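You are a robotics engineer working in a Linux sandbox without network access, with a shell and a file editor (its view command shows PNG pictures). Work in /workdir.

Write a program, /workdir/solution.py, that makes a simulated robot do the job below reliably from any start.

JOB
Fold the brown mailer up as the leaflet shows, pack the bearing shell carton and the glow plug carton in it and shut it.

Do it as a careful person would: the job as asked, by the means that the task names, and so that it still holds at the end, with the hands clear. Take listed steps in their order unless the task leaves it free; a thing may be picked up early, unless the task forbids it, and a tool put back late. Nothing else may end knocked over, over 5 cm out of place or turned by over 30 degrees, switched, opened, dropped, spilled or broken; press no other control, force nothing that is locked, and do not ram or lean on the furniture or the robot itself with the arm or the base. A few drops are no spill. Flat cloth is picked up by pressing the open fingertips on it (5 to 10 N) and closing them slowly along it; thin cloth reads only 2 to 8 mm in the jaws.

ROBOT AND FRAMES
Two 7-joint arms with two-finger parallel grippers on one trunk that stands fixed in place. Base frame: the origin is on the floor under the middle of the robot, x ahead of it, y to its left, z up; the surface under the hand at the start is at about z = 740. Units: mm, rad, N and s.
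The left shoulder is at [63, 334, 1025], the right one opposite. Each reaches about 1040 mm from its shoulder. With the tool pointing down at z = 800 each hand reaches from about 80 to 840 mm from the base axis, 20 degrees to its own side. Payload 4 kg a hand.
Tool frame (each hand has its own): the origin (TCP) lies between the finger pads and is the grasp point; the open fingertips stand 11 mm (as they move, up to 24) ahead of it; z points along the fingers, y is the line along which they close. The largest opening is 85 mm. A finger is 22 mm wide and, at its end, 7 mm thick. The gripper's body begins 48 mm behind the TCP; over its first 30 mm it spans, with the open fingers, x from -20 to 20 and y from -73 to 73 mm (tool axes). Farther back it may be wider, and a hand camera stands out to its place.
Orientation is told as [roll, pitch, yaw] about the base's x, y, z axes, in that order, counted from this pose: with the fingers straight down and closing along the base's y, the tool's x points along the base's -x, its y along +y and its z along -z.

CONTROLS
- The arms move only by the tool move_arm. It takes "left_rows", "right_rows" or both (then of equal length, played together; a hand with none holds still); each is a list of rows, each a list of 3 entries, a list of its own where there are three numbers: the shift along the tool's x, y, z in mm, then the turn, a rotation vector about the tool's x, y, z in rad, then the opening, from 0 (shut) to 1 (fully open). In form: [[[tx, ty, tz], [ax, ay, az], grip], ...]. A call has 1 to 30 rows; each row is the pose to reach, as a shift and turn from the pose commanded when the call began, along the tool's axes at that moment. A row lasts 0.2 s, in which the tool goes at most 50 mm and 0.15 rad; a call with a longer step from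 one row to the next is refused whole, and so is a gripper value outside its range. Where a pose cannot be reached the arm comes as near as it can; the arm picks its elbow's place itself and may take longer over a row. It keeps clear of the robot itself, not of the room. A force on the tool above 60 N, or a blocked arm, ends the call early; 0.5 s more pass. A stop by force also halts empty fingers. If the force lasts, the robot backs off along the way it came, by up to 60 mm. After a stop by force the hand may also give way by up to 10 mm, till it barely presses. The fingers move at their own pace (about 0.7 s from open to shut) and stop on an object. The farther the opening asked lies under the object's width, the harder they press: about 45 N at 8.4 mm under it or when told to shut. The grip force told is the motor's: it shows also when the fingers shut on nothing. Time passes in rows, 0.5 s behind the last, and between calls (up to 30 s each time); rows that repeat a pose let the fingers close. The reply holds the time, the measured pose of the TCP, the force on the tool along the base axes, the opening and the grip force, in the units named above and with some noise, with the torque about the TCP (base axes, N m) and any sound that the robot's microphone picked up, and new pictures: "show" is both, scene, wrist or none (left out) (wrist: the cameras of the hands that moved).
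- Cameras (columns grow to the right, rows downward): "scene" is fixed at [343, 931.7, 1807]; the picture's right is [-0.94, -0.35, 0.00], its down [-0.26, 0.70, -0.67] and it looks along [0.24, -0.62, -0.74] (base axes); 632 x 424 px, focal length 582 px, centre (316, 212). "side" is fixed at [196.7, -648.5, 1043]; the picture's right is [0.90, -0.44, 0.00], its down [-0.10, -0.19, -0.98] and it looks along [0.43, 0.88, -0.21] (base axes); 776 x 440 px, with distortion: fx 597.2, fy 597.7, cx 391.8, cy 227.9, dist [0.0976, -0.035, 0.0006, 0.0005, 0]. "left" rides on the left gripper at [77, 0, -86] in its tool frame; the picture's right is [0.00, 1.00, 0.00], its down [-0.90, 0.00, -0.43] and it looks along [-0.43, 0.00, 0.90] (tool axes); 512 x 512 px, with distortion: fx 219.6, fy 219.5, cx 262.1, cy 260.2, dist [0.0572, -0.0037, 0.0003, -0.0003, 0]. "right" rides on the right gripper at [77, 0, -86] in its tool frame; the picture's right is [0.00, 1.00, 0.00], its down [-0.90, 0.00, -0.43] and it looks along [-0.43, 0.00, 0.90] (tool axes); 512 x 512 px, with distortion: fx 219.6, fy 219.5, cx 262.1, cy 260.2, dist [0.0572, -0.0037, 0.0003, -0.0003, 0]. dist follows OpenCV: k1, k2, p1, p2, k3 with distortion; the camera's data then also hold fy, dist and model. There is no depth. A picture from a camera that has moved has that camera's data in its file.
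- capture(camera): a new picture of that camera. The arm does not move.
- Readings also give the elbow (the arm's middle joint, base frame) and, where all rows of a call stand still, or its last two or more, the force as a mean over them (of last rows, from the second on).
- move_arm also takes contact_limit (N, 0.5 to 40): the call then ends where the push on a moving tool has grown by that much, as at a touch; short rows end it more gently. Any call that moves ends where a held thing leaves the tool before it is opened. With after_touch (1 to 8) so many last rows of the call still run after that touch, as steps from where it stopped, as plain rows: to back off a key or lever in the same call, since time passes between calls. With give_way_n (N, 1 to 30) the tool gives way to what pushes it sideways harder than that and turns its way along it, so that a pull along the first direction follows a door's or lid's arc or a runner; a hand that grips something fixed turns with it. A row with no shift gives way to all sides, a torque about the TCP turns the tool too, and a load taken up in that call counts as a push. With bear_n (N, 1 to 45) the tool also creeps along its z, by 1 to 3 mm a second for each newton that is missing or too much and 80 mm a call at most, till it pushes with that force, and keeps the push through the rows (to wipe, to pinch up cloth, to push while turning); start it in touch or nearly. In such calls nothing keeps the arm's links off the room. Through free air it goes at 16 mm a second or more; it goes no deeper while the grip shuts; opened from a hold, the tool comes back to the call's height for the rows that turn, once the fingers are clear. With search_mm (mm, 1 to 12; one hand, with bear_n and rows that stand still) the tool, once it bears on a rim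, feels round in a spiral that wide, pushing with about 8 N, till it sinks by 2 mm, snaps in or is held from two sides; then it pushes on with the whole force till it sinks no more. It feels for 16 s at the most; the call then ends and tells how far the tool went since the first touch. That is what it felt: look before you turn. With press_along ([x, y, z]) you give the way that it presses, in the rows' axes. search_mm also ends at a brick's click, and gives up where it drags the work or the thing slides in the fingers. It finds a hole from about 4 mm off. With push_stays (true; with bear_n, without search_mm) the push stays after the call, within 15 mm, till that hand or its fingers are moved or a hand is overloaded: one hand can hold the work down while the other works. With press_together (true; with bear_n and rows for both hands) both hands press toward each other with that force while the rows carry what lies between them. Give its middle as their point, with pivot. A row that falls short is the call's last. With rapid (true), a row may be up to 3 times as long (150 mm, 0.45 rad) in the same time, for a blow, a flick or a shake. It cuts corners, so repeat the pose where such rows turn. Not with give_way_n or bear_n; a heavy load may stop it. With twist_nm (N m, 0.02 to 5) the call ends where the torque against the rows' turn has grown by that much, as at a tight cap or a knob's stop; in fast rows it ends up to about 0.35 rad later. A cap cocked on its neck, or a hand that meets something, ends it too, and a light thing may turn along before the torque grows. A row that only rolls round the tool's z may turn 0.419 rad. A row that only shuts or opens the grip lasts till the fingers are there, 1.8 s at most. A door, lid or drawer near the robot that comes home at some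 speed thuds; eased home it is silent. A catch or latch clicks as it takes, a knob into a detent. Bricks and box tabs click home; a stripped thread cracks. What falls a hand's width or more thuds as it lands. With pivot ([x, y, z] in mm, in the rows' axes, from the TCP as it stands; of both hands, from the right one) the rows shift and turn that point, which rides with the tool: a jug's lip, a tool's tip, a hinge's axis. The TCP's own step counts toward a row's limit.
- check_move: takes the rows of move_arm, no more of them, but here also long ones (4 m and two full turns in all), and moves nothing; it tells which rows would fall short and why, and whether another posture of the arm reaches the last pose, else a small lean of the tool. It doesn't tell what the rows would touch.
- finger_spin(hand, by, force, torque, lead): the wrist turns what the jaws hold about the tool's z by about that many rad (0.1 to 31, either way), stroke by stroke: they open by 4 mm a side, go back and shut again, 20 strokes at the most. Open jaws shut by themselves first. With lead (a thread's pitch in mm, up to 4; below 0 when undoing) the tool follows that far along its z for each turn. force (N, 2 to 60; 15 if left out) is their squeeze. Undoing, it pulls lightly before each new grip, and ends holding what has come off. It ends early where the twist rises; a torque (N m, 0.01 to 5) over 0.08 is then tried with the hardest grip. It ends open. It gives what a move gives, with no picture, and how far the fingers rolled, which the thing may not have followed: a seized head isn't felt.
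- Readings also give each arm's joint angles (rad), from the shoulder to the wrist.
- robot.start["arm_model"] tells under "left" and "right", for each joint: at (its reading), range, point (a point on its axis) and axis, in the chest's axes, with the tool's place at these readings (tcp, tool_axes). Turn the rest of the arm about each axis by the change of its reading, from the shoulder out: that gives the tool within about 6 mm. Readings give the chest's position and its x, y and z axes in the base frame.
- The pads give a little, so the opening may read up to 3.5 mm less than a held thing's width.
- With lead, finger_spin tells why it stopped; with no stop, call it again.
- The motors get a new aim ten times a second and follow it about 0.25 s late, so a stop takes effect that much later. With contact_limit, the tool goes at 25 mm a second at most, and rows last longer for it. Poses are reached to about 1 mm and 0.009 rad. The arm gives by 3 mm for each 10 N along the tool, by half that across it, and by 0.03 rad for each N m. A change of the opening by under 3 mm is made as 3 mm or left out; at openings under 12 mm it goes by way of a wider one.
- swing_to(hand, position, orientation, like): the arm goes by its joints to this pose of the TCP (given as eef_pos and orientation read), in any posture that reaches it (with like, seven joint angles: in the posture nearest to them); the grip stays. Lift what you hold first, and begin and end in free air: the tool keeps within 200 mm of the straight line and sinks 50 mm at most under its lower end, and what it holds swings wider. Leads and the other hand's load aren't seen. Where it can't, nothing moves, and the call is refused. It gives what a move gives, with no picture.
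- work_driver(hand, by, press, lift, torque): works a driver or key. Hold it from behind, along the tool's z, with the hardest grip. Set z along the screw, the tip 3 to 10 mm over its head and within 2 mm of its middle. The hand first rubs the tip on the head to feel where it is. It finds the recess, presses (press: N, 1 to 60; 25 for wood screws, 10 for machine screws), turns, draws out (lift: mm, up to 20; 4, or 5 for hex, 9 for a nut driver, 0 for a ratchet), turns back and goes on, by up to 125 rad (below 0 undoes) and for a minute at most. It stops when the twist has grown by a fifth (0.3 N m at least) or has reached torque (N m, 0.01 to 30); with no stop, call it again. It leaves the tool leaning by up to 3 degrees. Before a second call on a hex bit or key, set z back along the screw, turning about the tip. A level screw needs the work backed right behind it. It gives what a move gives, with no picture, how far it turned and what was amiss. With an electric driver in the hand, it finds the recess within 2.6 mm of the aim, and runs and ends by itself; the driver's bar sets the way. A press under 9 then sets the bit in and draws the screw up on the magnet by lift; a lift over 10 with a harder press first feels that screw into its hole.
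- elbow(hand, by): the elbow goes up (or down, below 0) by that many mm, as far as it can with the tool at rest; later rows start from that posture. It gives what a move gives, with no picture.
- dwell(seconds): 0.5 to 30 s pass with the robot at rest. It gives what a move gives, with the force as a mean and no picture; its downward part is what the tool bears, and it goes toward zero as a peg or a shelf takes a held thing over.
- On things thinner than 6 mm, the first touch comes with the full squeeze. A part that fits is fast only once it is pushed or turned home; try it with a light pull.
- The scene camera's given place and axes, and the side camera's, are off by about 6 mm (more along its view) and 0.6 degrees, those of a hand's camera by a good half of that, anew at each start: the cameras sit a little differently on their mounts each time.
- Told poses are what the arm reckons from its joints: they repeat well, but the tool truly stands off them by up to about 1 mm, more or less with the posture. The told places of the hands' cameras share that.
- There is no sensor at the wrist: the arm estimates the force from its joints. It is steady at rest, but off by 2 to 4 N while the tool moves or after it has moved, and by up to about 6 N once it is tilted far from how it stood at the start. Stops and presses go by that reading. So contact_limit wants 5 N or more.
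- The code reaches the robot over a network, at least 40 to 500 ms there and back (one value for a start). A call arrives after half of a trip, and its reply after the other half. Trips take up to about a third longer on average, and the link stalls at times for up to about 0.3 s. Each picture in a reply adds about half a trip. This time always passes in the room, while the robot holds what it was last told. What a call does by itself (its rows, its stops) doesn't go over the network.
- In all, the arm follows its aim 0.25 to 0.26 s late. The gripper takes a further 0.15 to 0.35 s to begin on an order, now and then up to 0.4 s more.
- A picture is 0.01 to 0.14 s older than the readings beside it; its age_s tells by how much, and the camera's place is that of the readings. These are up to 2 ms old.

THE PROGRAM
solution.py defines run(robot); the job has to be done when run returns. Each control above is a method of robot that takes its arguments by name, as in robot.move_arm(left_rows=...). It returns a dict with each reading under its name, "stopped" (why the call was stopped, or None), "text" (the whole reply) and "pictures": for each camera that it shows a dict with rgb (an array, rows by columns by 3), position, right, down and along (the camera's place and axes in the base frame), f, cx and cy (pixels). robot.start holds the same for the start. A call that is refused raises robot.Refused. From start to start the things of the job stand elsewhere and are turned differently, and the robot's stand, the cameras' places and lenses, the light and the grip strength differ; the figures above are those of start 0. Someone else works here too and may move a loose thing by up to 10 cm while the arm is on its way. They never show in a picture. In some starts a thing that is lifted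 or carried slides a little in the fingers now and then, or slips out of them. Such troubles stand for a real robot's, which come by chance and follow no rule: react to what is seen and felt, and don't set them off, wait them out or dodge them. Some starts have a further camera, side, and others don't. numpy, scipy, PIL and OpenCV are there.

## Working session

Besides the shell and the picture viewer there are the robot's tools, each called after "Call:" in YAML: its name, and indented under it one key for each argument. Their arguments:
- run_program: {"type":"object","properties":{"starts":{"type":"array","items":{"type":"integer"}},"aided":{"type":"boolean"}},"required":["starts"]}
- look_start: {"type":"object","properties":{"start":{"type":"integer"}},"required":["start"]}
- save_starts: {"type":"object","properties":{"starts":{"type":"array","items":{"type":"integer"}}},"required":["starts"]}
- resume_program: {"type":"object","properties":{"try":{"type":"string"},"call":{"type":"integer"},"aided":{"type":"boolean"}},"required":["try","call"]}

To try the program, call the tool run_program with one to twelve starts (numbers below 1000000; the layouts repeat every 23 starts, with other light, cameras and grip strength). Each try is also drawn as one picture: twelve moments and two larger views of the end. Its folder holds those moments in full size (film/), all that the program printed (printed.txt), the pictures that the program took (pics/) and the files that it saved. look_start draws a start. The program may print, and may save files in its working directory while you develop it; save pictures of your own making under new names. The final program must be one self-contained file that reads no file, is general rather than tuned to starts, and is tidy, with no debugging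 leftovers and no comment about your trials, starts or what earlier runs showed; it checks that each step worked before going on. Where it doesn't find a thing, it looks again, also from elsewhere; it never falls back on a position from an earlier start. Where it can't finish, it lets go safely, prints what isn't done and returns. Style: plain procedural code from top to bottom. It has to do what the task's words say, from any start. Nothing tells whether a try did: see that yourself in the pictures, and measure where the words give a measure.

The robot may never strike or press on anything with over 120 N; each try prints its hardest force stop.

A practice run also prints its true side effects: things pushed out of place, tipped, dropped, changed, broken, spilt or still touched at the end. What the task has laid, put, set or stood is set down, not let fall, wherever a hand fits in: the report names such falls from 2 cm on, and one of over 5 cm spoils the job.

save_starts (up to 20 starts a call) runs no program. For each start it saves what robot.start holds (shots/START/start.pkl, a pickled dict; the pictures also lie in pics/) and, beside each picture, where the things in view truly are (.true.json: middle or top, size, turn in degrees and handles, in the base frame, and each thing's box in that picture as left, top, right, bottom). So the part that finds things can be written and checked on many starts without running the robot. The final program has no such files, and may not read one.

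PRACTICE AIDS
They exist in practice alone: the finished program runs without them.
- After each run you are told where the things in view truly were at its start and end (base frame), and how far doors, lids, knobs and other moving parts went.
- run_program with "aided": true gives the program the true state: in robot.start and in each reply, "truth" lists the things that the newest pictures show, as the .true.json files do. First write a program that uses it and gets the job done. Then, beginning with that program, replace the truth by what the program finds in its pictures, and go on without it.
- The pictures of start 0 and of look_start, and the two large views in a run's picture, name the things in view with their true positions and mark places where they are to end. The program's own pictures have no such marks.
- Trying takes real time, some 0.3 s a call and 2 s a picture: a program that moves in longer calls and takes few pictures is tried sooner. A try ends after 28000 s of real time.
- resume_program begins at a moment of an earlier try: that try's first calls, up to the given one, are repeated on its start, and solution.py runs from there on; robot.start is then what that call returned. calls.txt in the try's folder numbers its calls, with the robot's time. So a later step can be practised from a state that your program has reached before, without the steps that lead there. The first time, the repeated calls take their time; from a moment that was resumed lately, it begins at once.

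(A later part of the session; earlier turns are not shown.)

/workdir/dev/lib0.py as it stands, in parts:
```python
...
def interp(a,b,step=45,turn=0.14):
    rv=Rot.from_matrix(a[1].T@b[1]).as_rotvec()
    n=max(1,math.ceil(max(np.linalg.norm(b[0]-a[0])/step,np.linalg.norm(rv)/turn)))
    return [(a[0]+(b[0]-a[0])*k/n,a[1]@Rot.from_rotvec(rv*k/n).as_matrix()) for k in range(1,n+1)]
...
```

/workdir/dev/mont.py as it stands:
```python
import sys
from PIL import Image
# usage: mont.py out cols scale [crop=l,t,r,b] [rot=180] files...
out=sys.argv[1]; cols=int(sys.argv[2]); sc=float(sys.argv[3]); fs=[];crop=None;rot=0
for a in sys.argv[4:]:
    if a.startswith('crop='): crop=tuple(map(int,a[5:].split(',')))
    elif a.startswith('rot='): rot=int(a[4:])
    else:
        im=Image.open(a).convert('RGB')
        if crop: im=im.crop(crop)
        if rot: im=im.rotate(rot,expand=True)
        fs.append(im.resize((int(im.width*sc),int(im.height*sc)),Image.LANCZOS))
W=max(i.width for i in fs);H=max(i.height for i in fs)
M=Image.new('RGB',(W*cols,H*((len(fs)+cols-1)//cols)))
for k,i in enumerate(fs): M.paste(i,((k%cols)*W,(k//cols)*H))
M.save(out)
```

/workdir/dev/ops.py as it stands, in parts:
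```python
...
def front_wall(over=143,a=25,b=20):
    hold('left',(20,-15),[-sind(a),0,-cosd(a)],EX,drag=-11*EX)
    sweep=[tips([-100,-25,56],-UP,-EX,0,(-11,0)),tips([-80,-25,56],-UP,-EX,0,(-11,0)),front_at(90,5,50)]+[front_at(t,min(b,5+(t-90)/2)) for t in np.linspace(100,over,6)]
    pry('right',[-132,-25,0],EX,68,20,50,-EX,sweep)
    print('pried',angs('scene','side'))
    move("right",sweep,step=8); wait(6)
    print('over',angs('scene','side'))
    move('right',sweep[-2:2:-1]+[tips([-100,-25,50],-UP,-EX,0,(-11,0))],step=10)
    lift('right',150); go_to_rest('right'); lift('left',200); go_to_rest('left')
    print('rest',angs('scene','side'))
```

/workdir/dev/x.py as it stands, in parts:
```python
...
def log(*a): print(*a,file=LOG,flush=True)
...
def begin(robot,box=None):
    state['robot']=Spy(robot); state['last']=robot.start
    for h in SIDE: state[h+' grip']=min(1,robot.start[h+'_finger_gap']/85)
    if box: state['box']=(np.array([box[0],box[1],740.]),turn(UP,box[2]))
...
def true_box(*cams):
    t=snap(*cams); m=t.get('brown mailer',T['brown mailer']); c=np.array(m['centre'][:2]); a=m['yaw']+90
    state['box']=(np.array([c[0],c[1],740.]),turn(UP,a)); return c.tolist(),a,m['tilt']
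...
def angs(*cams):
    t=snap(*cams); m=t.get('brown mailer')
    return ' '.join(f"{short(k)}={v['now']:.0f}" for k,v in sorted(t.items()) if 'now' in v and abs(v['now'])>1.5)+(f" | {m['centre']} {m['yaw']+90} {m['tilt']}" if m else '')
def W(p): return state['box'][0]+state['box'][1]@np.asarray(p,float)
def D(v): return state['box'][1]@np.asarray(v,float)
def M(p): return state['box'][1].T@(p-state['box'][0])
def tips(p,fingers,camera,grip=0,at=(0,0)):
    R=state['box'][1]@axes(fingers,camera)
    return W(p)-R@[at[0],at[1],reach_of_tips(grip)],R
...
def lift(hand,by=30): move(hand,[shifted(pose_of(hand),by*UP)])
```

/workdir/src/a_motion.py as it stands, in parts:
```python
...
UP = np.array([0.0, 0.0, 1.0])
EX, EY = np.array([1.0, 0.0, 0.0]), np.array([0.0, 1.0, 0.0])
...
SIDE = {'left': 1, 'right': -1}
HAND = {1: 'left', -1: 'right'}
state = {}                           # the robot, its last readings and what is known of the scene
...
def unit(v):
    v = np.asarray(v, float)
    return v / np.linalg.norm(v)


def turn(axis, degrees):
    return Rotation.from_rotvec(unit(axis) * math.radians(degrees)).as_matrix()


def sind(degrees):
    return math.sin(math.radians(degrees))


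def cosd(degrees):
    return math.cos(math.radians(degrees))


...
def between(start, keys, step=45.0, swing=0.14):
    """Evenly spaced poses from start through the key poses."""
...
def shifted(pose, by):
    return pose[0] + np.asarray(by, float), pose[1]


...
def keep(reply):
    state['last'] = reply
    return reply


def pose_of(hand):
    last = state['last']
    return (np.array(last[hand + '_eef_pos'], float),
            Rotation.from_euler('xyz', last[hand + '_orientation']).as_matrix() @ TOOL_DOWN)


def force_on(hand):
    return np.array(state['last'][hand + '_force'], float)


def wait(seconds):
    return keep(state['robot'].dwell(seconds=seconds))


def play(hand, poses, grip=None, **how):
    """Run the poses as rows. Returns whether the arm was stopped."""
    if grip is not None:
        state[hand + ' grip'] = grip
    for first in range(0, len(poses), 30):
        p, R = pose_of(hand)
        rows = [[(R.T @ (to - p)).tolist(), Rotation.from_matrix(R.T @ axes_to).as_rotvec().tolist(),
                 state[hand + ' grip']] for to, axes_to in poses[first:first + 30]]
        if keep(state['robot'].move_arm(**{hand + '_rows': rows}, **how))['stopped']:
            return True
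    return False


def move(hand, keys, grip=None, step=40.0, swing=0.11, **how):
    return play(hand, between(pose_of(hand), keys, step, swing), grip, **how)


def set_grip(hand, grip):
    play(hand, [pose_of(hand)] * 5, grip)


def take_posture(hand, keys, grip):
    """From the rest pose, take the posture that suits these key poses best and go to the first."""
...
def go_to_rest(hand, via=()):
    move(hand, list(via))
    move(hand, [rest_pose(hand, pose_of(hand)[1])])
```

```bash
cd /workdir; ./lg 022 36 70
```

```text
#36 swing_to hand: right,  r tip [-104.5, -134.5, 404.8] F [0.4, 0.4, -0.8] gap 0.0
#37 right: 6 r tip [-10.5, -44.9, 206.3] F [-0.4, 0.1, -0.2] gap 0.0 rating 0.6084010420617576
#38 right: 5 r tip [-10.4, -45.3, 17.7] F [-1.2, -0.5, 0.4] gap 0.0
#39 right: 4, contact_limit: 6 stopped in row 4 (right hand):  r tip [-10.3, -45.5, 5.1] F [-0.2, -0.7, 0.9] gap 0.0
#40 right: 7, bear_n: np.float64(35.9), push_stays: True,  r tip [-10.1, -45.6, 4.4] F [-6.3, -7.0, 36.6] gap 0.0
#41 right: 5, bear_n: np.float64(35.9), push_stays: True,  r tip [-10.1, -45.6, 4.5] F [-3.5, -1.9, 34.7] gap 0.0
#42 swing_to hand: left,  l tip [-21.5, 245.0, 340.5] F [-0.5, -1.5, 1.5] gap 85.1
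#43 left: 9 l tip [262.7, 105.4, 200.2] F [0.4, -1.1, 2.1] gap 0.0 rating 0.5676318137196464
#44 left: 5 l tip [264.3, 106.4, 11.1] F [0.9, 0.6, 2.2] gap 0.0
#45 left: 4, contact_limit: 6 stopped in row 4 (left hand):  l tip [262.5, 106.9, -0.3] F [0.4, 0.7, 3.7] gap 0.0
#46 left: 6, contact_limit: 7 stopped in row 5 (left hand):  l tip [257.5, 107.3, 0.6] F [1.8, 2.3, 2.0] gap 0.0
#47 left: 4, bear_n: np.float64(9.394501591294517),  l tip [256.3, 107.0, 1.1] F [8.3, 0.8, 1.7] gap 0.0 edge at [245.06998179 106.90231253  25.3       ]
#48 left: 7, bear_n: np.float64(9.394501591294517),  l tip [254.5, 108.1, 17.4] F [8.8, 1.6, 0.3] gap 0.0
#49 left: 3, bear_n: np.float64(9.394501591294517),  l tip [251.7, 108.6, 32.3] F [8.7, 2.7, 2.1] gap 0.0
#50 left: 3, bear_n: np.float64(9.394501591294517),  l tip [247.8, 108.8, 48.4] F [9.0, 1.8, 3.0] gap 0.0
#51 left: 3, bear_n: np.float64(9.394501591294517),  l tip [242.7, 109.0, 62.3] F [9.5, 3.0, 1.4] gap 0.0
#52 left: 3, bear_n: np.float64(9.394501591294517),  l tip [229.3, 106.7, 74.7] F [0.1, 1.0, 1.1] gap 0.0
#53 left: 3, bear_n: np.float64(9.394501591294517),  l tip [212.5, 107.0, 82.5] F [0.3, -0.2, 1.1] gap 0.0
#54 left: 3, bear_n: np.float64(9.394501591294517),  l tip [195.8, 107.0, 89.9] F [-0.2, 0.1, -0.2] gap 0.0
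#55 left: 3, bear_n: np.float64(9.394501591294517),  l tip [177.9, 106.2, 95.1] F [-0.2, 0.6, -0.3] gap 0.0
#56 left: 3, bear_n: np.float64(9.394501591294517),  l tip [157.9, 106.8, 98.4] F [0.7, -0.3, 1.0] gap 0.0
#57 left: 3, bear_n: np.float64(9.394501591294517),  l tip [140.5, 106.3, 101.0] F [2.0, 0.2, 0.1] gap 0.0
#60 left: 4 l tip [140.5, 105.5, 134.1] F [0.4, 0.1, 0.8] gap 0.0
#63 left: 4 l tip [106.5, 90.5, 121.9] F [-0.8, -1.1, 1.1] gap 0.0
#66 left: 6 l tip [84.6, 70.1, 75.5] F [-0.1, -1.4, 0.5] gap 0.0
#69 left: 4 l tip [61.5, 59.7, 55.1] F [0.4, -0.8, -0.2] gap 0.0
```

```bash
cd /workdir
cat > dev/e14.py <<'E'
def run(robot):
    begin(robot,(454,60,8.6)); state['right grip']=0
    inward=unit([-cosd(15),-sind(15),0]); edge=np.array([243.,108,0]); r=180; N=12
    k=tips(edge-8*inward,-UP,-inward,0,(-11,0))
    take_posture('left',[shifted(k,200*UP),k],0)
    hand='left'
    move(hand,[shifted(k,10*UP)]); move(hand,[shifted(k,-8*UP)],step=5,contact_limit=6)
    n=N-force_on(hand)@D(inward)
    move(hand,[shifted(pose_of(hand),-.3*UP+D(inward)*6)],step=3)
    R=pose_of(hand)[1]
    play(hand,[pose_of(hand)]*5,bear_n=n,press_along=(R.T@D(inward)).tolist())
    for a in range(0,60,15):
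        b=a+15; p=pose_of(hand)[0]; m=(a+b)/2
        play(hand,[(p-D(EX)*r*(cosd(a)-cosd(t))+UP*r*(sind(t)-sind(a)),R) for t in np.linspace(a,b,7)[1:]],
             bear_n=n,press_along=(R.T@(D(inward)*cosd(m)-UP*sind(m))).tolist())
        print(b,M(pose_of(hand)[0]).round(),force_on(hand),angs('scene','left'))
E
./mk dev/ops.py dev/ops2.py dev/e14.py
```

```text
ok
```

Call:
resume_program:
  try: "022_start14"
  call: 41
  aided: true

```text
start 14: the program ran to its end; ended at 104 s after 18 calls; force stops 0; side effects: spares is still touched; picture: runs/023_start14/film.png
truly, at the start (base frame, mm): brown mailer middle [458.0, 59.0, 741.0], turned -81.0 degrees; bearing shell carton middle [620.0, -166.0, 750.0], turned -162.0 degrees; brown mailer inside top [462.0, 60.0, 743.0], turned -81.0 degrees; glow plug carton middle [434.0, 416.0, 751.0], turned 26.0 degrees; brown mailer right inner wall middle [490.0, -150.0, 741.0], turned to 0.0 degrees (shut 90.0, open 0.0); brown mailer right wall top middle [484.0, -114.0, 741.0], turned to 0.0 degrees (shut 90.0, open 0.0); brown mailer right outer wall middle [479.0, -77.0, 741.0], turned to 0.0 degrees (shut 90.0, open 0.0); brown mailer right back ear middle [573.0, -54.0, 741.0], turned to 0.0 degrees (shut 90.0, open 0.0); brown mailer right front ear middle [382.0, -83.0, 741.0], turned to -0.0 degrees (shut 90.0, open 0.0); brown mailer left inner wall middle [427.0, 268.0, 741.0], turned to 0.0 degrees (shut 90.0, open 0.0); brown mailer left wall top middle [432.0, 232.0, 741.0], turned to 0.0 degrees (shut 90.0, open 0.0); brown mailer left outer wall middle [438.0, 195.0, 741.0], turned to 0.0 degrees (shut 90.0, open 0.0); brown mailer left back ear middle [535.0,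 201.0, 741.0], turned to 0.0 degrees (shut 90.0, open 0.0); brown mailer right lid wing middle [669.0, -28.0, 741.0], turned to 0.0 degrees (shut 90.0, open 0.0); brown mailer left front ear middle [344.0, 172.0, 741.0], turned to -0.0 degrees (shut 90.0, open 0.0); brown mailer back wall middle [556.0, 74.0, 741.0], turned to -0.0 degrees (shut 90.0, open 0.0)
truly, at the end (base frame, mm): brown mailer middle [454.0, 60.0, 741.0], turned -81.0 degrees; bearing shell carton middle [620.0, -166.0, 750.0], turned -162.0 degrees; brown mailer inside top [458.0, 60.0, 743.0], turned -81.0 degrees; glow plug carton middle [434.0, 416.0, 751.0], turned 26.0 degrees; brown mailer right outer wall middle [475.0, -76.0, 742.0], turned to 0.0 degrees (shut 90.0, open 0.0); brown mailer front wall middle [392.0, 50.0, 775.0], turned to 93.0 degrees (shut 90.0, open 0.0); brown mailer right front ear middle [393.0, -74.0, 775.0], turned to -39.7 degrees (shut 90.0, open 0.0); brown mailer right wall top middle [481.0, -113.0, 742.0], turned to -0.0 degrees (shut 90.0, open 0.0); brown mailer back wall middle [551.0, 75.0, 741.0], turned to -0.0 degrees (shut 90.0, open 0.0); brown mailer right back ear middle [569.0, -52.0, 742.0], turned to 0.0 degrees (shut 90.0, open 0.0); brown mailer right inner wall middle [487.0, -149.0, 742.0], turned to -0.0 degrees (shut 90.0, open 0.0); brown mailer left lid wing middle [627.0, 207.0, 752.0], turned to 0.4 degrees (shut 90.0, open 0.0); brown mailer left back ear middle [529.0, 202.0, 742.0], turned to 0.0 degrees (shut 90.0, open 0.0); brown mailer lid middle [645.0, 90.0, 751.0], turned to 9.1 degrees (shut 90.0, open 0.0); brown mailer left front ear middle [355.0, 168.0, 775.0], turned to -39.7 degrees (shut 90.0, open 0.0); brown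 mailer left outer wall middle [432.0, 196.0, 742.0], turned to 0.1 degrees (shut 90.0, open 0.0)
truly, parts that move: brown mailer right inner wall turns from 90 (shut) to 0 (open) degrees: 0 at the start, 0 to 0 on the way, -0 at the end; brown mailer right wall top turns from 90 (shut) to 0 (open) degrees: 0 at the start, 0 to 0 on the way, -0 at the end; brown mailer right outer wall turns from 90 (shut) to 0 (open) degrees: 0 at the start, 0 to 0 on the way, 0 at the end; brown mailer right back ear turns from 90 (shut) to 0 (open) degrees: 0 at the start, 0 to 0 on the way, 0 at the end; brown mailer right front ear turns from 90 (shut) to 0 (open) degrees: -0 at the start, -72 to -0 on the way, -39.7 at the end; brown mailer left inner wall turns from 90 (shut) to 0 (open) degrees: 0 at the start, 0 to 0 on the way, -0 at the end; brown mailer left wall top turns from 90 (shut) to 0 (open) degrees: 0 at the start, 0 to 0 on the way, 0 at the end; brown mailer left outer wall turns from 90 (shut) to 0 (open) degrees: 0 at the start, 0 to 0.1 on the way, 0.1 at the end
15 [246. 114.  73.] [9.3 5.2 0.4] bw=9 fw=93 lfe=-40 llw=5 l=11 rfe=-40 | [454.0, 60.0, 741.0] 9.0 0
30 [223. 114. 113.] [6.5 6.4 4.2] bw=11 fw=93 lfe=-40 llw=7 l=30 rfe=-40 | [454.0, 60.0, 741.0] 9.0 0
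45 [182. 107. 143.] [ 0.8 -0.7  1.7] fw=93 lfe=-40 l=9 rfe=-40 | [454.0, 60.0, 741.0] 9.0 0
60 [131. 103. 153.] [-0.3  0.9  0.9] fw=93 lfe=-40 l=9 rfe=-40 | [454.0, 60.0, 741.0] 9.0 0
```

```bash
cd /workdir
python - <<'E'
s=open('src/a_motion.py').read()
a=s.index('def play('); b=s.index('def move(')
s=s[:a]+'''def play_hands(paths, loaded=False, **how):
    """Run equally long lists of poses as rows. Returns whether an arm was stopped.

    Rows count from the pose last commanded. In free air that is taken to be the measured one; an arm that
    is loaded stands off it, so there the last aim is used."""
    for first in range(0, len(next(iter(paths.values()))), 30):
        rows = {}
        for hand, poses in paths.items():
            p, R = state[hand + ' aim'] if loaded or first else pose_of(hand)
            rows[hand + '_rows'] = [[(R.T @ (to - p)).tolist(), Rotation.from_matrix(R.T @ axes_to).as_rotvec().tolist(),
                                     state[hand + ' grip']] for to, axes_to in poses[first:first + 30]]
            state[hand + ' aim'] = poses[first:first + 30][-1]
        if keep(state['robot'].move_arm(**rows, **how))['stopped']:
            for hand in paths:
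                state[hand + ' aim'] = pose_of(hand)
            return True
    return False


def play(hand, poses, grip=None, **how):
    if grip is not None:
        state[hand + ' grip'] = grip
    return play_hands({hand: poses}, **how)


'''+s[b:]
s=s.replace('''    return play(hand, between(pose_of(hand), keys, step, swing), grip, **how)''','''    start = state[hand + ' aim'] if how.get('loaded') else pose_of(hand)
    return play(hand, between(start, keys, step, swing), grip, **how)''')
s=s.replace('''    play(hand, [pose_of(hand)] * 5, grip)''','''    play(hand, [state[hand + ' aim']] * 5, grip, loaded=True)''')
open('src/a_motion.py','w').write(s)
s=open('dev/x.py').read()
s=s.replace("for h in SIDE: state[h+' grip']=min(1,robot.start[h+'_finger_gap']/85)","for h in SIDE: state[h+' grip']=min(1,robot.start[h+'_finger_gap']/85) if robot.start[h+'_finger_gap']>6 else 0; state[h+' aim']=pose_of(h)")
open('dev/x.py','w').write(s)
E
cat > dev/ops2.py <<'E'
def front_grasp(s,ang=90,lean=25,Y=45,r=32):
    along=np.array([-cosd(ang),0,sind(ang)])
    u=cosd(lean)*along+sind(lean)*s*EY
    return tips(np.array([-64,s*Y,1.5])+r*along,-u,s*EY,0)
def take_front(s,ang=84,then=()):
    hand=HAND[s]; k=front_grasp(s,ang); up=lambda d: shifted(k,-d*k[1][:,2])
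    take_posture(hand,[shifted(up(60),150*UP),up(60),k]+list(then),.5); log('rating',state['rating'])
    move(hand,[up(60)]); move(hand,[k],step=15); set_grip(hand,0)
def wing_grasp(base,back,lid,bend,gamma=35,X=68,w=14):
    """directions (deg above +X) of base, back wall, lid; wing bend"""
    d=lambda a: np.array([cosd(a),0,sind(a)])
    L=d(lid); N=d(lid+90); Wd=cosd(bend)*EY+sind(bend)*N
    p=np.array([-64,92,1.5])+128*d(base)+68*d(back)+X*L+w*Wd
    return tips(p,-(sind(gamma)*L+cosd(gamma)*Wd),L,0)
def back_wall(pitch=28,droop=10):
    take_front(-1,84,[front_grasp(-1,84-pitch-droop)])
    move('right',[front_grasp(-1,a) for a in np.linspace(84,84-pitch-droop,8)[1:]],loaded=True,swing=.06)
    print('pitched',angs('scene','side'),T['left lid wing']['centre'],M(np.array(T['left lid wing']['centre'])))
E
cat > dev/e15.py <<'E'
def run(robot):
    begin(robot); print(true_box('scene'))
    for h in SIDE: go_to_rest(h)
    front_wall(143)
    print(true_box('scene'))
    back_wall()
E
sed -i "s/lift('left',200); go_to_rest('left')/lift('left',25); lift('left',200); go_to_rest('left')/" dev/ops.py
./mk dev/ops.py dev/ops2.py dev/e15.py
```

```text
ok
```

Call:
run_program:
  starts: [14]
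  aided: true

```text
start 14: the program ran to its end; ended at 86 s after 44 calls; force stops 0; side effects: spares front is still touched; picture: runs/024_start14/film.png
truly, at the start (base frame, mm): brown mailer middle [458.0, 59.0, 741.0], turned -81.0 degrees; bearing shell carton middle [620.0, -166.0, 750.0], turned -162.0 degrees; brown mailer inside top [462.0, 60.0, 743.0], turned -81.0 degrees; glow plug carton middle [434.0, 416.0, 751.0], turned 26.0 degrees; brown mailer right inner wall middle [490.0, -150.0, 741.0], turned to 0.0 degrees (shut 90.0, open 0.0); brown mailer right wall top middle [484.0, -114.0, 741.0], turned to 0.0 degrees (shut 90.0, open 0.0); brown mailer right outer wall middle [479.0, -77.0, 741.0], turned to 0.0 degrees (shut 90.0, open 0.0); brown mailer right back ear middle [573.0, -54.0, 741.0], turned to 0.0 degrees (shut 90.0, open 0.0); brown mailer right front ear middle [382.0, -83.0, 741.0], turned to -0.0 degrees (shut 90.0, open 0.0); brown mailer left inner wall middle [427.0, 268.0, 741.0], turned to 0.0 degrees (shut 90.0, open 0.0); brown mailer left wall top middle [432.0, 232.0, 741.0], turned to 0.0 degrees (shut 90.0, open 0.0); brown mailer left outer wall middle [438.0, 195.0, 741.0], turned to 0.0 degrees (shut 90.0, open 0.0); brown mailer left back ear middle [535.0, 201.0, 741.0], turned to 0.0 degrees (shut 90.0, open 0.0); brown mailer right lid wing middle [669.0, -28.0, 741.0], turned to 0.0 degrees (shut 90.0, open 0.0); brown mailer left front ear middle [344.0, 172.0, 741.0], turned to -0.0 degrees (shut 90.0, open 0.0); brown mailer back wall middle [556.0, 74.0, 741.0], turned to -0.0 degrees (shut 90.0, open 0.0)
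truly, at the end (base frame, mm): brown mailer middle [450.0, 61.0, 742.0], turned -82.0 degrees; bearing shell carton middle [620.0, -166.0, 750.0], turned -162.0 degrees; brown mailer inside top [454.0, 62.0, 743.0], turned -82.0 degrees; glow plug carton middle [434.0, 416.0, 751.0], turned 26.0 degrees; brown mailer front wall middle [367.0, 49.0, 769.0], turned to 54.6 degrees (shut 90.0, open 0.0); brown mailer right front ear middle [384.0, -78.0, 766.0], turned to -6.2 degrees (shut 90.0, open 0.0); brown mailer right outer wall middle [469.0, -75.0, 742.0], turned to 0.1 degrees (shut 90.0, open 0.0); brown mailer right wall top middle [475.0, -112.0, 742.0], turned to -0.0 degrees (shut 90.0, open 0.0); brown mailer left front ear middle [347.0, 176.0, 766.0], turned to -6.3 degrees (shut 90.0, open 0.0); brown mailer right inner wall middle [480.0, -149.0, 742.0], turned to -0.0 degrees (shut 90.0, open 0.0); brown mailer back wall middle [547.0, 75.0, 742.0], turned to -0.0 degrees (shut 90.0, open 0.0); brown mailer right back ear middle [564.0, -53.0, 742.0], turned to 0.2 degrees (shut 90.0, open 0.0); brown mailer left outer wall middle [431.0, 197.0, 742.0], turned to 0.2 degrees (shut 90.0, open 0.0); brown mailer left wall top middle [425.0, 234.0, 742.0], turned to -0.0 degrees (shut 90.0, open 0.0); brown mailer left back ear middle [528.0, 202.0, 742.0], turned to 0.1 degrees (shut 90.0, open 0.0); brown mailer left inner wall middle [420.0, 270.0, 742.0], turned to -0.0 degrees (shut 90.0, open 0.0)
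truly, parts that move: brown mailer right inner wall turns from 90 (shut) to 0 (open) degrees: 0 at the start, 0 to 0 on the way, -0 at the end; brown mailer right wall top turns from 90 (shut) to 0 (open) degrees: 0 at the start, 0 to 0 on the way, -0 at the end; brown mailer right outer wall turns from 90 (shut) to 0 (open) degrees: 0 at the start, 0 to 0.1 on the way, 0.1 at the end; brown mailer right back ear turns from 90 (shut) to 0 (open) degrees: 0 at the start, 0 to 0.2 on the way, 0.2 at the end; brown mailer right front ear turns from 90 (shut) to 0 (open) degrees: -0 at the start, -26.2 to -0 on the way, -6.2 at the end; brown mailer left inner wall turns from 90 (shut) to 0 (open) degrees: 0 at the start, 0 to 0 on the way, -0 at the end; brown mailer left wall top turns from 90 (shut) to 0 (open) degrees: 0 at the start, 0 to 0 on the way, -0 at the end; brown mailer left outer wall turns from 90 (shut) to 0 (open) degrees: 0 at the start, 0 to 0.2 on the way, 0.2 at the end
([458.0, 59.0], 9.0, 0)
pried fw=58 | [458.0, 59.0, 741.0] 9.0 0
over fw=146 lfe=-26 rfe=-26 | [458.0, 59.0, 741.0] 9.0 0
rest fw=85 lfe=-11 rfe=-11 | [450.0, 61.0, 741.0] 8.0 0
([450.0, 61.0], 8.0, 0)
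! 42 right hand out of reach, approached as far as the arm can: row 12 (row 12: joint 4 at its end (1 is at the shoulder); short by 3.0 mm and 0.052 rad)
pitched fw=55 lfe=-6 rfe=-6 | [450.0, 61.0, 742.0] 8.0 0 [634.0, 204.0, 741.0] [202.11107809 116.00048325   1.        ]
```

```bash
cd /workdir; ./lg 024 26 44 q
```

```text
#28 right: 10 r tip [-105.8, -24.7, 47.6] F [0.4, -1.0, -0.5] gap 0.0 q [0.39, 0.79, -0.76, 1.78, 0.72, 0.85, 1.81]
#29 right: 4 r tip [-105.7, -23.8, 197.5] F [-0.4, -0.7, -1.6] gap 0.0 q [0.29, 0.6, -0.93, 1.58, 0.51, 1.22, 1.98]
#30 right: 9 r tip [-110.5, -342.8, 328.2] F [-0.9, 0.6, -0.7] gap 0.0 q [-0.88, 0.21, -1.17, 1.61, 0.18, 1.44, 3.0]
#31 left: 1 l tip [-1.4, -10.9, 7.4] F [-0.6, -0.1, 0.8] gap 85.1 q [0.11, 1.16, -0.75, 1.27, 0.41, 1.24, -0.95]
#32 left: 5 l tip [0.0, -10.9, 206.4] F [-0.8, -0.4, -0.2] gap 85.1 q [0.1, 0.91, -0.85, 1.07, 0.28, 1.64, -0.98]
#33 left: 9 l tip [-154.6, 247.9, 369.3] F [-1.2, -1.6, 1.0] gap 85.1 q [-0.85, 0.18, -1.1, 1.62, -0.02, 1.84, -0.44]
#37 swing_to hand: right,  r tip [-67.2, -209.6, 359.3] F [-0.6, -1.5, -0.1] gap 0.0 q [0.05, 0.08, -0.04, 1.64, 2.69, -1.37, 1.73]
#38 right: 5 r tip [-74.0, -70.7, 239.1] F [-0.7, -2.4, -0.2] gap 42.2 q [0.31, 0.21, -0.21, 1.89, 2.7, -0.83, 1.49] rating 0.009268682589326435
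#39 right: 4 r tip [-72.5, -72.6, 89.5] F [-1.1, 0.7, 0.6] gap 42.2 q [0.23, 0.51, -0.33, 2.11, 2.5, -0.36, 1.82]
#40 right: 5 r tip [-68.6, -45.1, 34.0] F [0.0, -1.4, -0.2] gap 42.2 q [0.26, 0.68, -0.4, 2.1, 2.45, -0.17, 1.86]
#41 right: 5 r tip [-67.3, -44.6, 32.9] F [-0.6, -0.3, 0.1] gap 2.9 q [0.26, 0.68, -0.4, 2.09, 2.45, -0.18, 1.86]
#42 right: 14 right hand out of reach, approached as far as the arm can: row 12 (row 12: joint 4 at its end (1 is at the shoulder); short by 3.0 mm an r tip [-82.5, -44.5, 27.1] F [-0.2, -0.6, 1.3] gap 2.9 q [0.1, 1.24, -1.11, 2.53, 2.5, 1.31, 2.09]
```

```bash
cd /workdir
cat > dev/ops2.py <<'E'
def rolled(pose,s,deg,Y=160):
    """lift side s"""
    Q=turn(D(EX),s*deg); o=W([0,-s*Y,0]); return o+Q@(pose[0]-o),Q@pose[1]
def front_grasp(s,ang=86,lean=20,Y=32,r=30):
    along=np.array([-cosd(ang),0,sind(ang)])
    u=cosd(lean)*along+sind(lean)*s*EY
    return tips(np.array([-64,s*Y,1.5])+r*along,-u,s*EY,0)
def back_off(k,d): return shifted(k,-d*k[1][:,2])
def take_front(s,ang=86,then=()):
    hand=HAND[s]; k=front_grasp(s,ang)
    take_posture(hand,[shifted(back_off(k,60),150*UP),back_off(k,60),k]+list(then),.5); log('rating',state['rating'])
    move(hand,[back_off(k,60)]); move(hand,[k],step=15); set_grip(hand,0)
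def wing_grasp(back,lid,bend=25,gamma=25,X=55,w=12,sink=0):
    """directions (deg above +X) of back wall, lid; wing bend"""
    d=lambda a: np.array([cosd(a),0,sind(a)])
    L=d(lid); N=d(lid+90); Wd=cosd(bend)*EY+sind(bend)*N
    p=np.array([64,92,1.5-sink])+68*d(back)+X*L+w*Wd
    return tips(p,-(sind(gamma)*L+cosd(gamma)*Wd),L,0)
def back_wall(roll=11):
    g=front_grasp(-1)
    take_front(-1,86,[rolled(g,1,roll)])
    move('right',[rolled(g,1,roll)],loaded=True,step=6,swing=.03)
    print('rolled',angs('scene','side'),M(np.array(T['left lid wing']['centre'])),force_on('right'))
    k=rolled(wing_grasp(0,0),1,roll,125)
    arc=[wing_grasp(t,np.interp(t,[0,30,90,110],[0,42,105,112]),np.interp(t,[90,140],[25,15]),sink=np.interp(t,[100,142],[0,4])) for t in (30,45,60,75,90,105,120,131,142)]
    a=shifted(k,D([15,60,20]))
    take_posture('left',[shifted(a,200*UP),a,k]+arc,.6); log('rating',state['rating'])
    move('left',[a]); move('left',[k],step=12); set_grip('left',0)
    print('took',angs('scene','side'),state['last']['left_finger_gap'])
    ts=np.linspace(0,1,16)[1:]
    play_hands({'right':[rolled(g,1,roll*(1-t)) for t in ts],'left':[rolled(wing_grasp(30*t,42*t),1,roll*(1-t),125) for t in ts]},loaded=True)
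    for q in arc:
        move('left',[q],loaded=True,step=8,swing=.06); print(angs('scene','side'),force_on('left'),force_on('right'))
    wait(6); print('held',angs('scene','side'),force_on('left'),force_on('right'))
    move('left',[wing_grasp(120,105,15),wing_grasp(100,92,10),wing_grasp(85,85,10)],loaded=True,step=8,swing=.06)
    set_grip('left',.4); move('left',[back_off(pose_of('left'),70)],step=20)
    print('rest',angs('scene','side'))
    lift('left',150); go_to_rest('left')
E
cat > dev/e15.py <<'E'
def run(robot):
    begin(robot,(450,61,8.3))
    back_wall()
E
./mk dev/ops.py dev/ops2.py dev/e15.py
```

```text
ok
```

Call:
resume_program:
  try: "024_start14"
  call: 36
  aided: true

```text
start 14: the program crashed; ended at 90 s after 7 calls; force stops 0; side effects: spares front is still touched; picture: runs/025_start14/film.png
truly, at the start (base frame, mm): brown mailer middle [458.0, 59.0, 741.0], turned -81.0 degrees; bearing shell carton middle [620.0, -166.0, 750.0], turned -162.0 degrees; brown mailer inside top [462.0, 60.0, 743.0], turned -81.0 degrees; glow plug carton middle [434.0, 416.0, 751.0], turned 26.0 degrees; brown mailer right inner wall middle [490.0, -150.0, 741.0], turned to 0.0 degrees (shut 90.0, open 0.0); brown mailer right wall top middle [484.0, -114.0, 741.0], turned to 0.0 degrees (shut 90.0, open 0.0); brown mailer right outer wall middle [479.0, -77.0, 741.0], turned to 0.0 degrees (shut 90.0, open 0.0); brown mailer right back ear middle [573.0, -54.0, 741.0], turned to 0.0 degrees (shut 90.0, open 0.0); brown mailer right front ear middle [382.0, -83.0, 741.0], turned to -0.0 degrees (shut 90.0, open 0.0); brown mailer left inner wall middle [427.0, 268.0, 741.0], turned to 0.0 degrees (shut 90.0, open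 0.0); brown mailer left wall top middle [432.0, 232.0, 741.0], turned to 0.0 degrees (shut 90.0, open 0.0); brown mailer left outer wall middle [438.0, 195.0, 741.0], turned to 0.0 degrees (shut 90.0, open 0.0); brown mailer left back ear middle [535.0, 201.0, 741.0], turned to 0.0 degrees (shut 90.0, open 0.0); brown mailer right lid wing middle [669.0, -28.0, 741.0], turned to 0.0 degrees (shut 90.0, open 0.0); brown mailer left front ear middle [344.0, 172.0, 741.0], turned to -0.0 degrees (shut 90.0, open 0.0); brown mailer back wall middle [556.0, 74.0, 741.0], turned to -0.0 degrees (shut 90.0, open 0.0)
truly, at the end (base frame, mm): brown mailer middle [451.0, 58.0, 772.0], turned -82.0 degrees; bearing shell carton middle [620.0, -166.0, 750.0], turned -162.0 degrees; brown mailer inside top [455.0, 59.0, 773.0], turned -82.0 degrees; glow plug carton middle [434.0, 416.0, 751.0], turned 26.0 degrees; brown mailer front wall middle [387.0, 42.0, 805.0], turned to 85.4 degrees (shut 90.0, open 0.0); brown mailer right front ear middle [399.0, -83.0, 779.0], turned to -11.3 degrees (shut 90.0, open 0.0); brown mailer right outer wall middle [471.0, -76.0, 748.0], turned to 5.0 degrees (shut 90.0, open 0.0); brown mailer right wall top middle [476.0, -112.0, 744.0], turned to 2.3 degrees (shut 90.0, open 0.0); brown mailer left front ear middle [363.0, 166.0, 828.0], turned to -11.3 degrees (shut 90.0, open 0.0); brown mailer back wall middle [548.0, 73.0, 771.0], turned to 0.0 degrees (shut 90.0, open 0.0); brown mailer right inner wall middle [482.0, -149.0, 743.0], turned to 1.9 degrees (shut 90.0, open 0.0); brown mailer right back ear middle [565.0, -53.0, 747.0], turned to 1.5 degrees (shut 90.0, open 0.0); brown mailer left outer wall middle [432.0, 192.0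, 798.0], turned to 0.0 degrees (shut 90.0, open 0.0); brown mailer left wall top middle [426.0, 228.0, 805.0], turned to -0.0 degrees (shut 90.0, open 0.0); brown mailer left back ear middle [529.0, 197.0, 795.0], turned to 0.0 degrees (shut 90.0, open 0.0); brown mailer left inner wall middle [421.0, 264.0, 812.0], turned to -0.0 degrees (shut 90.0, open 0.0)
truly, parts that move: brown mailer right inner wall turns from 90 (shut) to 0 (open) degrees: 0 at the start, 0 to 1.9 on the way, 1.9 at the end; brown mailer right wall top turns from 90 (shut) to 0 (open) degrees: 0 at the start, 0 to 2.3 on the way, 2.3 at the end; brown mailer right outer wall turns from 90 (shut) to 0 (open) degrees: 0 at the start, 0 to 5 on the way, 5 at the end; brown mailer right back ear turns from 90 (shut) to 0 (open) degrees: 0 at the start, 0 to 1.5 on the way, 1.5 at the end; brown mailer right front ear turns from 90 (shut) to 0 (open) degrees: -0 at the start, -26.2 to -0 on the way, -11.3 at the end; brown mailer left inner wall turns from 90 (shut) to 0 (open) degrees: 0 at the start, 0 to 0 on the way, -0 at the end; brown mailer left wall top turns from 90 (shut) to 0 (open) degrees: 0 at the start, 0 to 0 on the way, -0 at the end; brown mailer left outer wall turns from 90 (shut) to 0 (open) degrees: 0 at the start, 0 to 0 on the way, 0 at the end
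Traceback (most recent call last):
  File "solution.py", line 341, in run
    back_wall()
    ~~~~~~~~~^^
  File "solution.py", line 323, in back_wall
    print('rolled',angs('scene','side'),M(np.array(T['left lid wing']['centre'])),force_on('right'))
                                                   ~^^^^^^^^^^^^^^^^^
KeyError: 'left lid wing'
```

```bash
cd /workdir; sed -i "s/,M(np.array(T\['left lid wing'\]\['centre'\])),force_on/,force_on/" dev/ops2.py; ./mk dev/ops.py dev/ops2.py dev/e15.py
```

```text
ok
```

Call:
resume_program:
  try: "024_start14"
  call: 36
  aided: true

```text
start 14: the program ran to its end; ended at 139 s after 40 calls; force stops 0; side effects: spares front is still touched; picture: runs/026_start14/film.png
truly, at the start (base frame, mm): brown mailer middle [458.0, 59.0, 741.0], turned -81.0 degrees; bearing shell carton middle [620.0, -166.0, 750.0], turned -162.0 degrees; brown mailer inside top [462.0, 60.0, 743.0], turned -81.0 degrees; glow plug carton middle [434.0, 416.0, 751.0], turned 26.0 degrees; brown mailer right inner wall middle [490.0, -150.0, 741.0], turned to 0.0 degrees (shut 90.0, open 0.0); brown mailer right wall top middle [484.0, -114.0, 741.0], turned to 0.0 degrees (shut 90.0, open 0.0); brown mailer right outer wall middle [479.0, -77.0, 741.0], turned to 0.0 degrees (shut 90.0, open 0.0); brown mailer right back ear middle [573.0, -54.0, 741.0], turned to 0.0 degrees (shut 90.0, open 0.0); brown mailer right front ear middle [382.0, -83.0, 741.0], turned to -0.0 degrees (shut 90.0, open 0.0); brown mailer left inner wall middle [427.0, 268.0, 741.0], turned to 0.0 degrees (shut 90.0, open 0.0); brown mailer left wall top middle [432.0, 232.0, 741.0], turned to 0.0 degrees (shut 90.0, open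 0.0); brown mailer left outer wall middle [438.0, 195.0, 741.0], turned to 0.0 degrees (shut 90.0, open 0.0); brown mailer left back ear middle [535.0, 201.0, 741.0], turned to 0.0 degrees (shut 90.0, open 0.0); brown mailer right lid wing middle [669.0, -28.0, 741.0], turned to 0.0 degrees (shut 90.0, open 0.0); brown mailer left front ear middle [344.0, 172.0, 741.0], turned to -0.0 degrees (shut 90.0, open 0.0); brown mailer back wall middle [556.0, 74.0, 741.0], turned to -0.0 degrees (shut 90.0, open 0.0)
truly, at the end (base frame, mm): brown mailer middle [450.0, 63.0, 742.0], turned -82.0 degrees; bearing shell carton middle [620.0, -166.0, 750.0], turned -162.0 degrees; brown mailer inside top [454.0, 63.0, 743.0], turned -82.0 degrees; glow plug carton middle [434.0, 416.0, 751.0], turned 26.0 degrees; brown mailer front wall middle [384.0, 53.0, 775.0], turned to 85.8 degrees (shut 90.0, open 0.0); brown mailer right front ear middle [397.0, -75.0, 774.0], turned to -11.3 degrees (shut 90.0, open 0.0); brown mailer right outer wall middle [470.0, -73.0, 742.0], turned to 0.3 degrees (shut 90.0, open 0.0); brown mailer back wall middle [524.0, 74.0, 774.0], turned to 70.9 degrees (shut 90.0, open 0.0); brown mailer right wall top middle [475.0, -110.0, 743.0], turned to 1.2 degrees (shut 90.0, open 0.0); brown mailer left front ear middle [360.0, 179.0, 774.0], turned to -11.3 degrees (shut 90.0, open 0.0); brown mailer right back ear middle [542.0, -54.0, 773.0], turned to 0.1 degrees (shut 90.0, open 0.0); brown mailer right inner wall middle [481.0, -147.0, 744.0], turned to 1.2 degrees (shut 90.0, open 0.0); brown mailer lid middle [555.0, 79.0, 865.0], turned to 0.1 degrees (shut 90.0, open 0.0); brown mailer left outer wall middle [429.0, 199.0, 742.0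], turned to 0.2 degrees (shut 90.0, open 0.0); brown mailer right lid wing middle [572.0, -38.0, 866.0], turned to 1.3 degrees (shut 90.0, open 0.0); brown mailer left back ear middle [505.0, 201.0, 772.0], turned to -0.1 degrees (shut 90.0, open 0.0)
truly, parts that move: brown mailer right inner wall turns from 90 (shut) to 0 (open) degrees: 0 at the start, 0 to 2.1 on the way, 1.2 at the end; brown mailer right wall top turns from 90 (shut) to 0 (open) degrees: 0 at the start, 0 to 2.5 on the way, 1.2 at the end; brown mailer right outer wall turns from 90 (shut) to 0 (open) degrees: 0 at the start, -0.3 to 5.3 on the way, 0.3 at the end; brown mailer right back ear turns from 90 (shut) to 0 (open) degrees: 0 at the start, 0 to 4 on the way, 0.1 at the end; brown mailer right front ear turns from 90 (shut) to 0 (open) degrees: -0 at the start, -11.3 to -0 on the way, -11.3 at the end; brown mailer left inner wall turns from 90 (shut) to 0 (open) degrees: 0 at the start, 0 to 0 on the way, -0 at the end; brown mailer left wall top turns from 90 (shut) to 0 (open) degrees: 0 at the start, 0 to 0 on the way, -0 at the end; brown mailer left outer wall turns from 90 (shut) to 0 (open) degrees: 0 at the start, 0 to 0.8 on the way, 0.2 at the end
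rolled fw=85 lfe=-11 rbe=2 rfe=-11 riw=2 row=5 rwt=2 | [451.0, 59.0, 771.0] 8.0 11 [-1.2  1.2 -1.7]
took fw=85 lfe=-11 llw=25 rbe=4 rfe=-11 riw=2 row=5 rwt=2 | [451.0, 59.0, 770.0] 8.0 11 2.9
bw=12 fw=93 lfe=-11 llw=25 l=23 rfe=-11 | [448.0, 62.0, 749.0] 9.0 7 [3.9 2.4 0.9] [-2.3 -3.5  0.4]
bw=14 fw=97 lfe=-11 llw=25 l=33 rfe=-11 | [444.0, 62.0, 753.0] 9.0 10 [6.4 4.3 3. ] [-4.2 -4.6  0.6]
bw=42 fw=92 lfe=-11 llw=25 l=27 rfe=-11 | [444.0, 62.0, 747.0] 9.0 5 [6.5 4.3 2. ] [-4.5 -4.5  0.2]
bw=67 fw=89 llw=25 l=21 rfe=-11 | [446.0, 62.0, 744.0] 9.0 2 [4.5 4.6 2.7] [-3.6 -3.7 -0.1]
bw=86 fw=87 lfe=-11 llw=25 l=19 rfe=-11 | [448.0, 62.0, 742.0] 9.0 1 [2.  3.8 1.8] [-3.  -3.2 -1. ]
bw=100 fw=87 lfe=-11 llw=22 l=11 rfe=-11 | [447.0, 62.0, 742.0] 9.0 0 [3.6 4.9 1.7] [-4.  -3.4 -1.6]
bw=115 fw=86 lfe=-11 llw=19 rfe=-11 | [447.0, 62.0, 742.0] 9.0 0 [0.4 1.7 9.6] [-4.2 -3.  -0.4]
bw=127 fw=86 lfe=-11 llw=17 l=-14 rfe=-11 | [447.0, 62.0, 742.0] 9.0 0 [ 0.3  4.4 10.2] [-4.2 -3.6 -0.6]
bw=131 fw=85 lfe=-11 llw=17 l=-17 rfe=-11 | [448.0, 62.0, 742.0] 9.0 0 [13.4  4.2 30.4] [-5.3 -3.7  0.9]
held bw=131 fw=85 lfe=-11 llw=16 l=-18 rfe=-11 | [447.0, 63.0, 742.0] 10.0 0 [11.6  5.1 29.7] [-5.4 -4.2  0.5]
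rest bw=72 fw=86 lfe=-11 llw=12 rfe=-11 | [449.0, 63.0, 742.0] 9.0 0
```

```bash
cd /workdir; ./lg 024 20 28; ./lg 026 20 40; ls runs/026_start14/pics | tail -30
```

```text
#20 right: 3, bear_n: np.float64(20.70702528492062),  r tip [-123.6, -25.2, 47.1] F [-19.3, -4.3, 10.9] gap 0.0
#21 right: 3, bear_n: np.float64(20.70702528492062),  r tip [-111.2, -25.2, 57.4] F [-14.5, -3.1, 14.1] gap 0.0
#24 right: 13 r tip [-39.8, -25.7, 24.3] F [-14.8, -3.8, 9.4] gap 0.0
#25 dwell seconds: 6 l tip [9.9, -15.0, 5.6] F [7.4, 0.2, 41.0] gap 86.1 r tip [-38.1, -25.7, 22.7] F [-11.5, -2.3, 5.7] gap 0.0
#28 right: 10 r tip [-105.8, -24.7, 47.6] F [0.4, -1.0, -0.5] gap 0.0

#21 left: 5 l tip [79.5, 103.4, 123.2] F [5.1, 3.9, 2.7] gap 2.9
#23 left: 5 l tip [46.8, 103.1, 121.8] F [2.5, 3.5, 1.8] gap 2.9
#25 left: 3 l tip [25.4, 103.6, 117.3] F [4.3, 4.3, 1.7] gap 3.2
#27 left: 3 l tip [6.7, 103.7, 111.2] F [0.6, 1.6, 9.6] gap 3.2
#29 left: 2 l tip [-4.9, 103.5, 103.9] F [0.9, 4.3, 10.2] gap 3.2
#31 left: 2 l tip [-8.3, 103.7, 101.3] F [13.9, 2.2, 30.4] gap 3.2
#33 dwell seconds: 6 l tip [-9.0, 103.7, 101.4] F [12.2, 3.4, 29.7] gap 3.2 r tip [-68.9, -31.3, 31.9] F [-5.9, -3.4, 0.5] gap 3.2
#35 left: 15 l tip [72.9, 102.9, 123.5] F [0.1, 1.1, 1.4] gap 2.9
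#36 left: 5 l tip [72.5, 102.9, 123.8] F [0.8, -0.1, 1.3] gap 33.9
#37 left: 4 l tip [63.1, 166.4, 153.6] F [-0.0, 2.0, -0.3] gap 33.9
#39 left: 4 l tip [64.0, 166.4, 303.5] F [0.1, 0.6, 1.4] gap 33.9
#40 left: 8 l tip [26.0, -52.4, 517.2] F [-1.4, 1.0, 0.3] gap 33.9
047_scene.json
047_scene.png
056_scene.json
056_scene.png
064_scene.json
064_scene.png
067_scene.json
067_scene.png
069_scene.json
069_scene.png
071_scene.json
071_scene.png
073_scene.json
073_scene.png
075_scene.json
075_scene.png
077_scene.json
077_scene.png
079_scene.json
079_scene.png
081_scene.json
081_scene.png
083_scene.json
083_scene.png
086_scene.json
086_scene.png
091_scene.json
091_scene.png
```

```bash
cd /workdir; python dev/mont.py pics/a.png 2 2.2 crop=170,110,420,350 runs/026_start14/pics/0{56,73,83,86}_scene.png
```

```text
(no output)
```

View /workdir/pics/a.png

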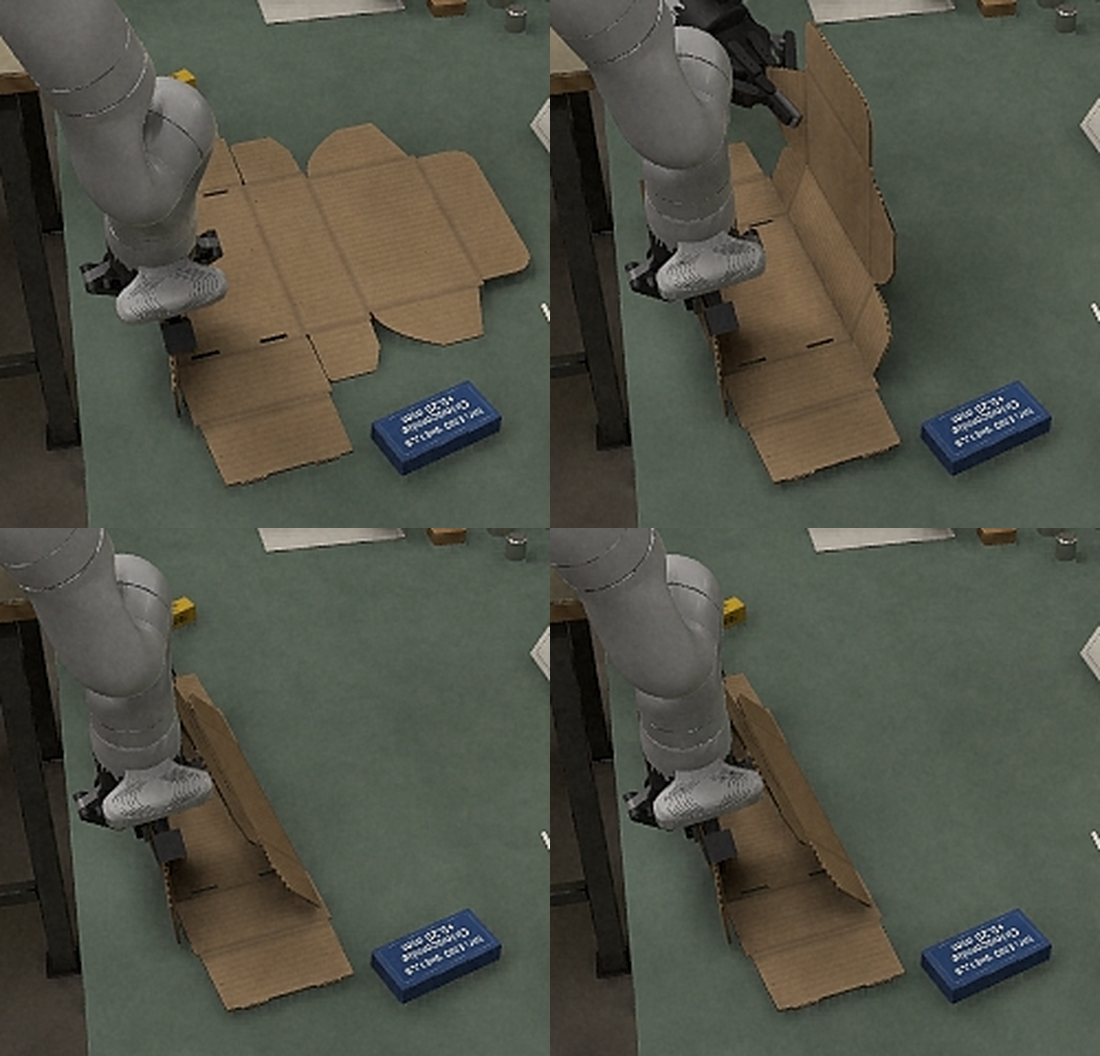

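```bash
cd /workdir; python - <<'E'
s=open('dev/ops2.py').read()
a=s.index('def back_wall(')
s=s[:a]+'''def back_wall(roll=11,over=148):
    g=front_grasp(-1)
    take_front(-1,86,[rolled(g,1,roll),g,front_grasp(-1,68)])
    move('right',[rolled(g,1,roll)],loaded=True,step=6,swing=.03)
    k=rolled(wing_grasp(0,0),1,roll,125)
    at=lambda t: wing_grasp(t,np.interp(t,[0,30,90,110],[0,42,105,114]),np.interp(t,[90,140],[25,15]),sink=np.interp(t,[100,148],[0,7]))
    a=shifted(k,D([15,60,20]))
    take_posture('left',[shifted(a,200*UP),a,k]+[at(t) for t in np.linspace(30,over,9)],.6); log('rating',state['rating'])
    move('left',[a]); move('left',[k],step=12); set_grip('left',0)
    print('took',angs('scene','side'),state['last']['left_finger_gap'])
    ts=np.linspace(0,1,16)[1:]
    play_hands({'right':[rolled(g,1,roll*(1-t)) for t in ts],'left':[rolled(wing_grasp(30*t,42*t),1,roll*(1-t),125) for t in ts]},loaded=True)
    ts=np.linspace(30,over,31)[1:]
    play_hands({'right':[front_grasp(-1,np.interp(t,[90,125],[86,68])) for t in ts],'left':[at(t) for t in ts]},loaded=True)
    print(angs('scene','side'),force_on('left'),force_on('right'))
    wait(6); print('held',angs('scene','side'),force_on('left'),force_on('right'))
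    move('left',[wing_grasp(125,108,15),wing_grasp(100,90,10),wing_grasp(85,78,10)],loaded=True,step=8,swing=.06)
    move('right',[front_grasp(-1,88)],loaded=True,swing=.05)
    set_grip('left',.4); move('left',[back_off(pose_of('left'),70)],step=20)
    print('rest',angs('scene','side'))
    lift('left',150); go_to_rest('left')
def ear_at(e,s,psi,r=46,z=20):
    d=np.array([-e*sind(psi),s*cosd(psi),0]); n=np.array([e*cosd(psi),s*sind(psi),0])
    half=1.5+7*abs(n[0])+9*abs(n[1])
    u=unit([-.36 if e>0 else 0,s*.54,.76])
    return tips(np.array([e*64,s*99.5,z])+r*d+half*n,-u,s*EY,0)
def ears(s,first=True):
    hand=HAND[s]
    for e,over in ((1,155),(-1,146)):
        ks=[ear_at(e,s,p) for p in np.linspace(-45,over,14)]
        above=shifted(ks[0],D([0,s*60,150]))
        if e>0: take_posture(hand,[above]+ks+[ear_at(-1,s,-45),ear_at(-1,s,146)],0); log('rating',state['rating'])
        move(hand,[above,ks[0]]); move(hand,ks[1:],step=12); wait(5)
        print('ear',e,angs('scene','side'),force_on(hand))
        move(hand,[ear_at(e,s,p) for p in (125,100,80)]+[shifted(ear_at(e,s,80),D([0,s*30,30])),shifted(ear_at(e,s,80),D([0,s*70,150]))],step=20)
        print('rest',angs('scene','side'))
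    go_to_rest(hand)
'''
open('dev/ops2.py','w').write(s)
E
cat > dev/e15.py <<'E'
def run(robot):
    begin(robot,(450,61,8.3))
    back_wall()
    ears(1)
E
./mk dev/ops.py dev/ops2.py dev/e15.py
```

```text
ok
```

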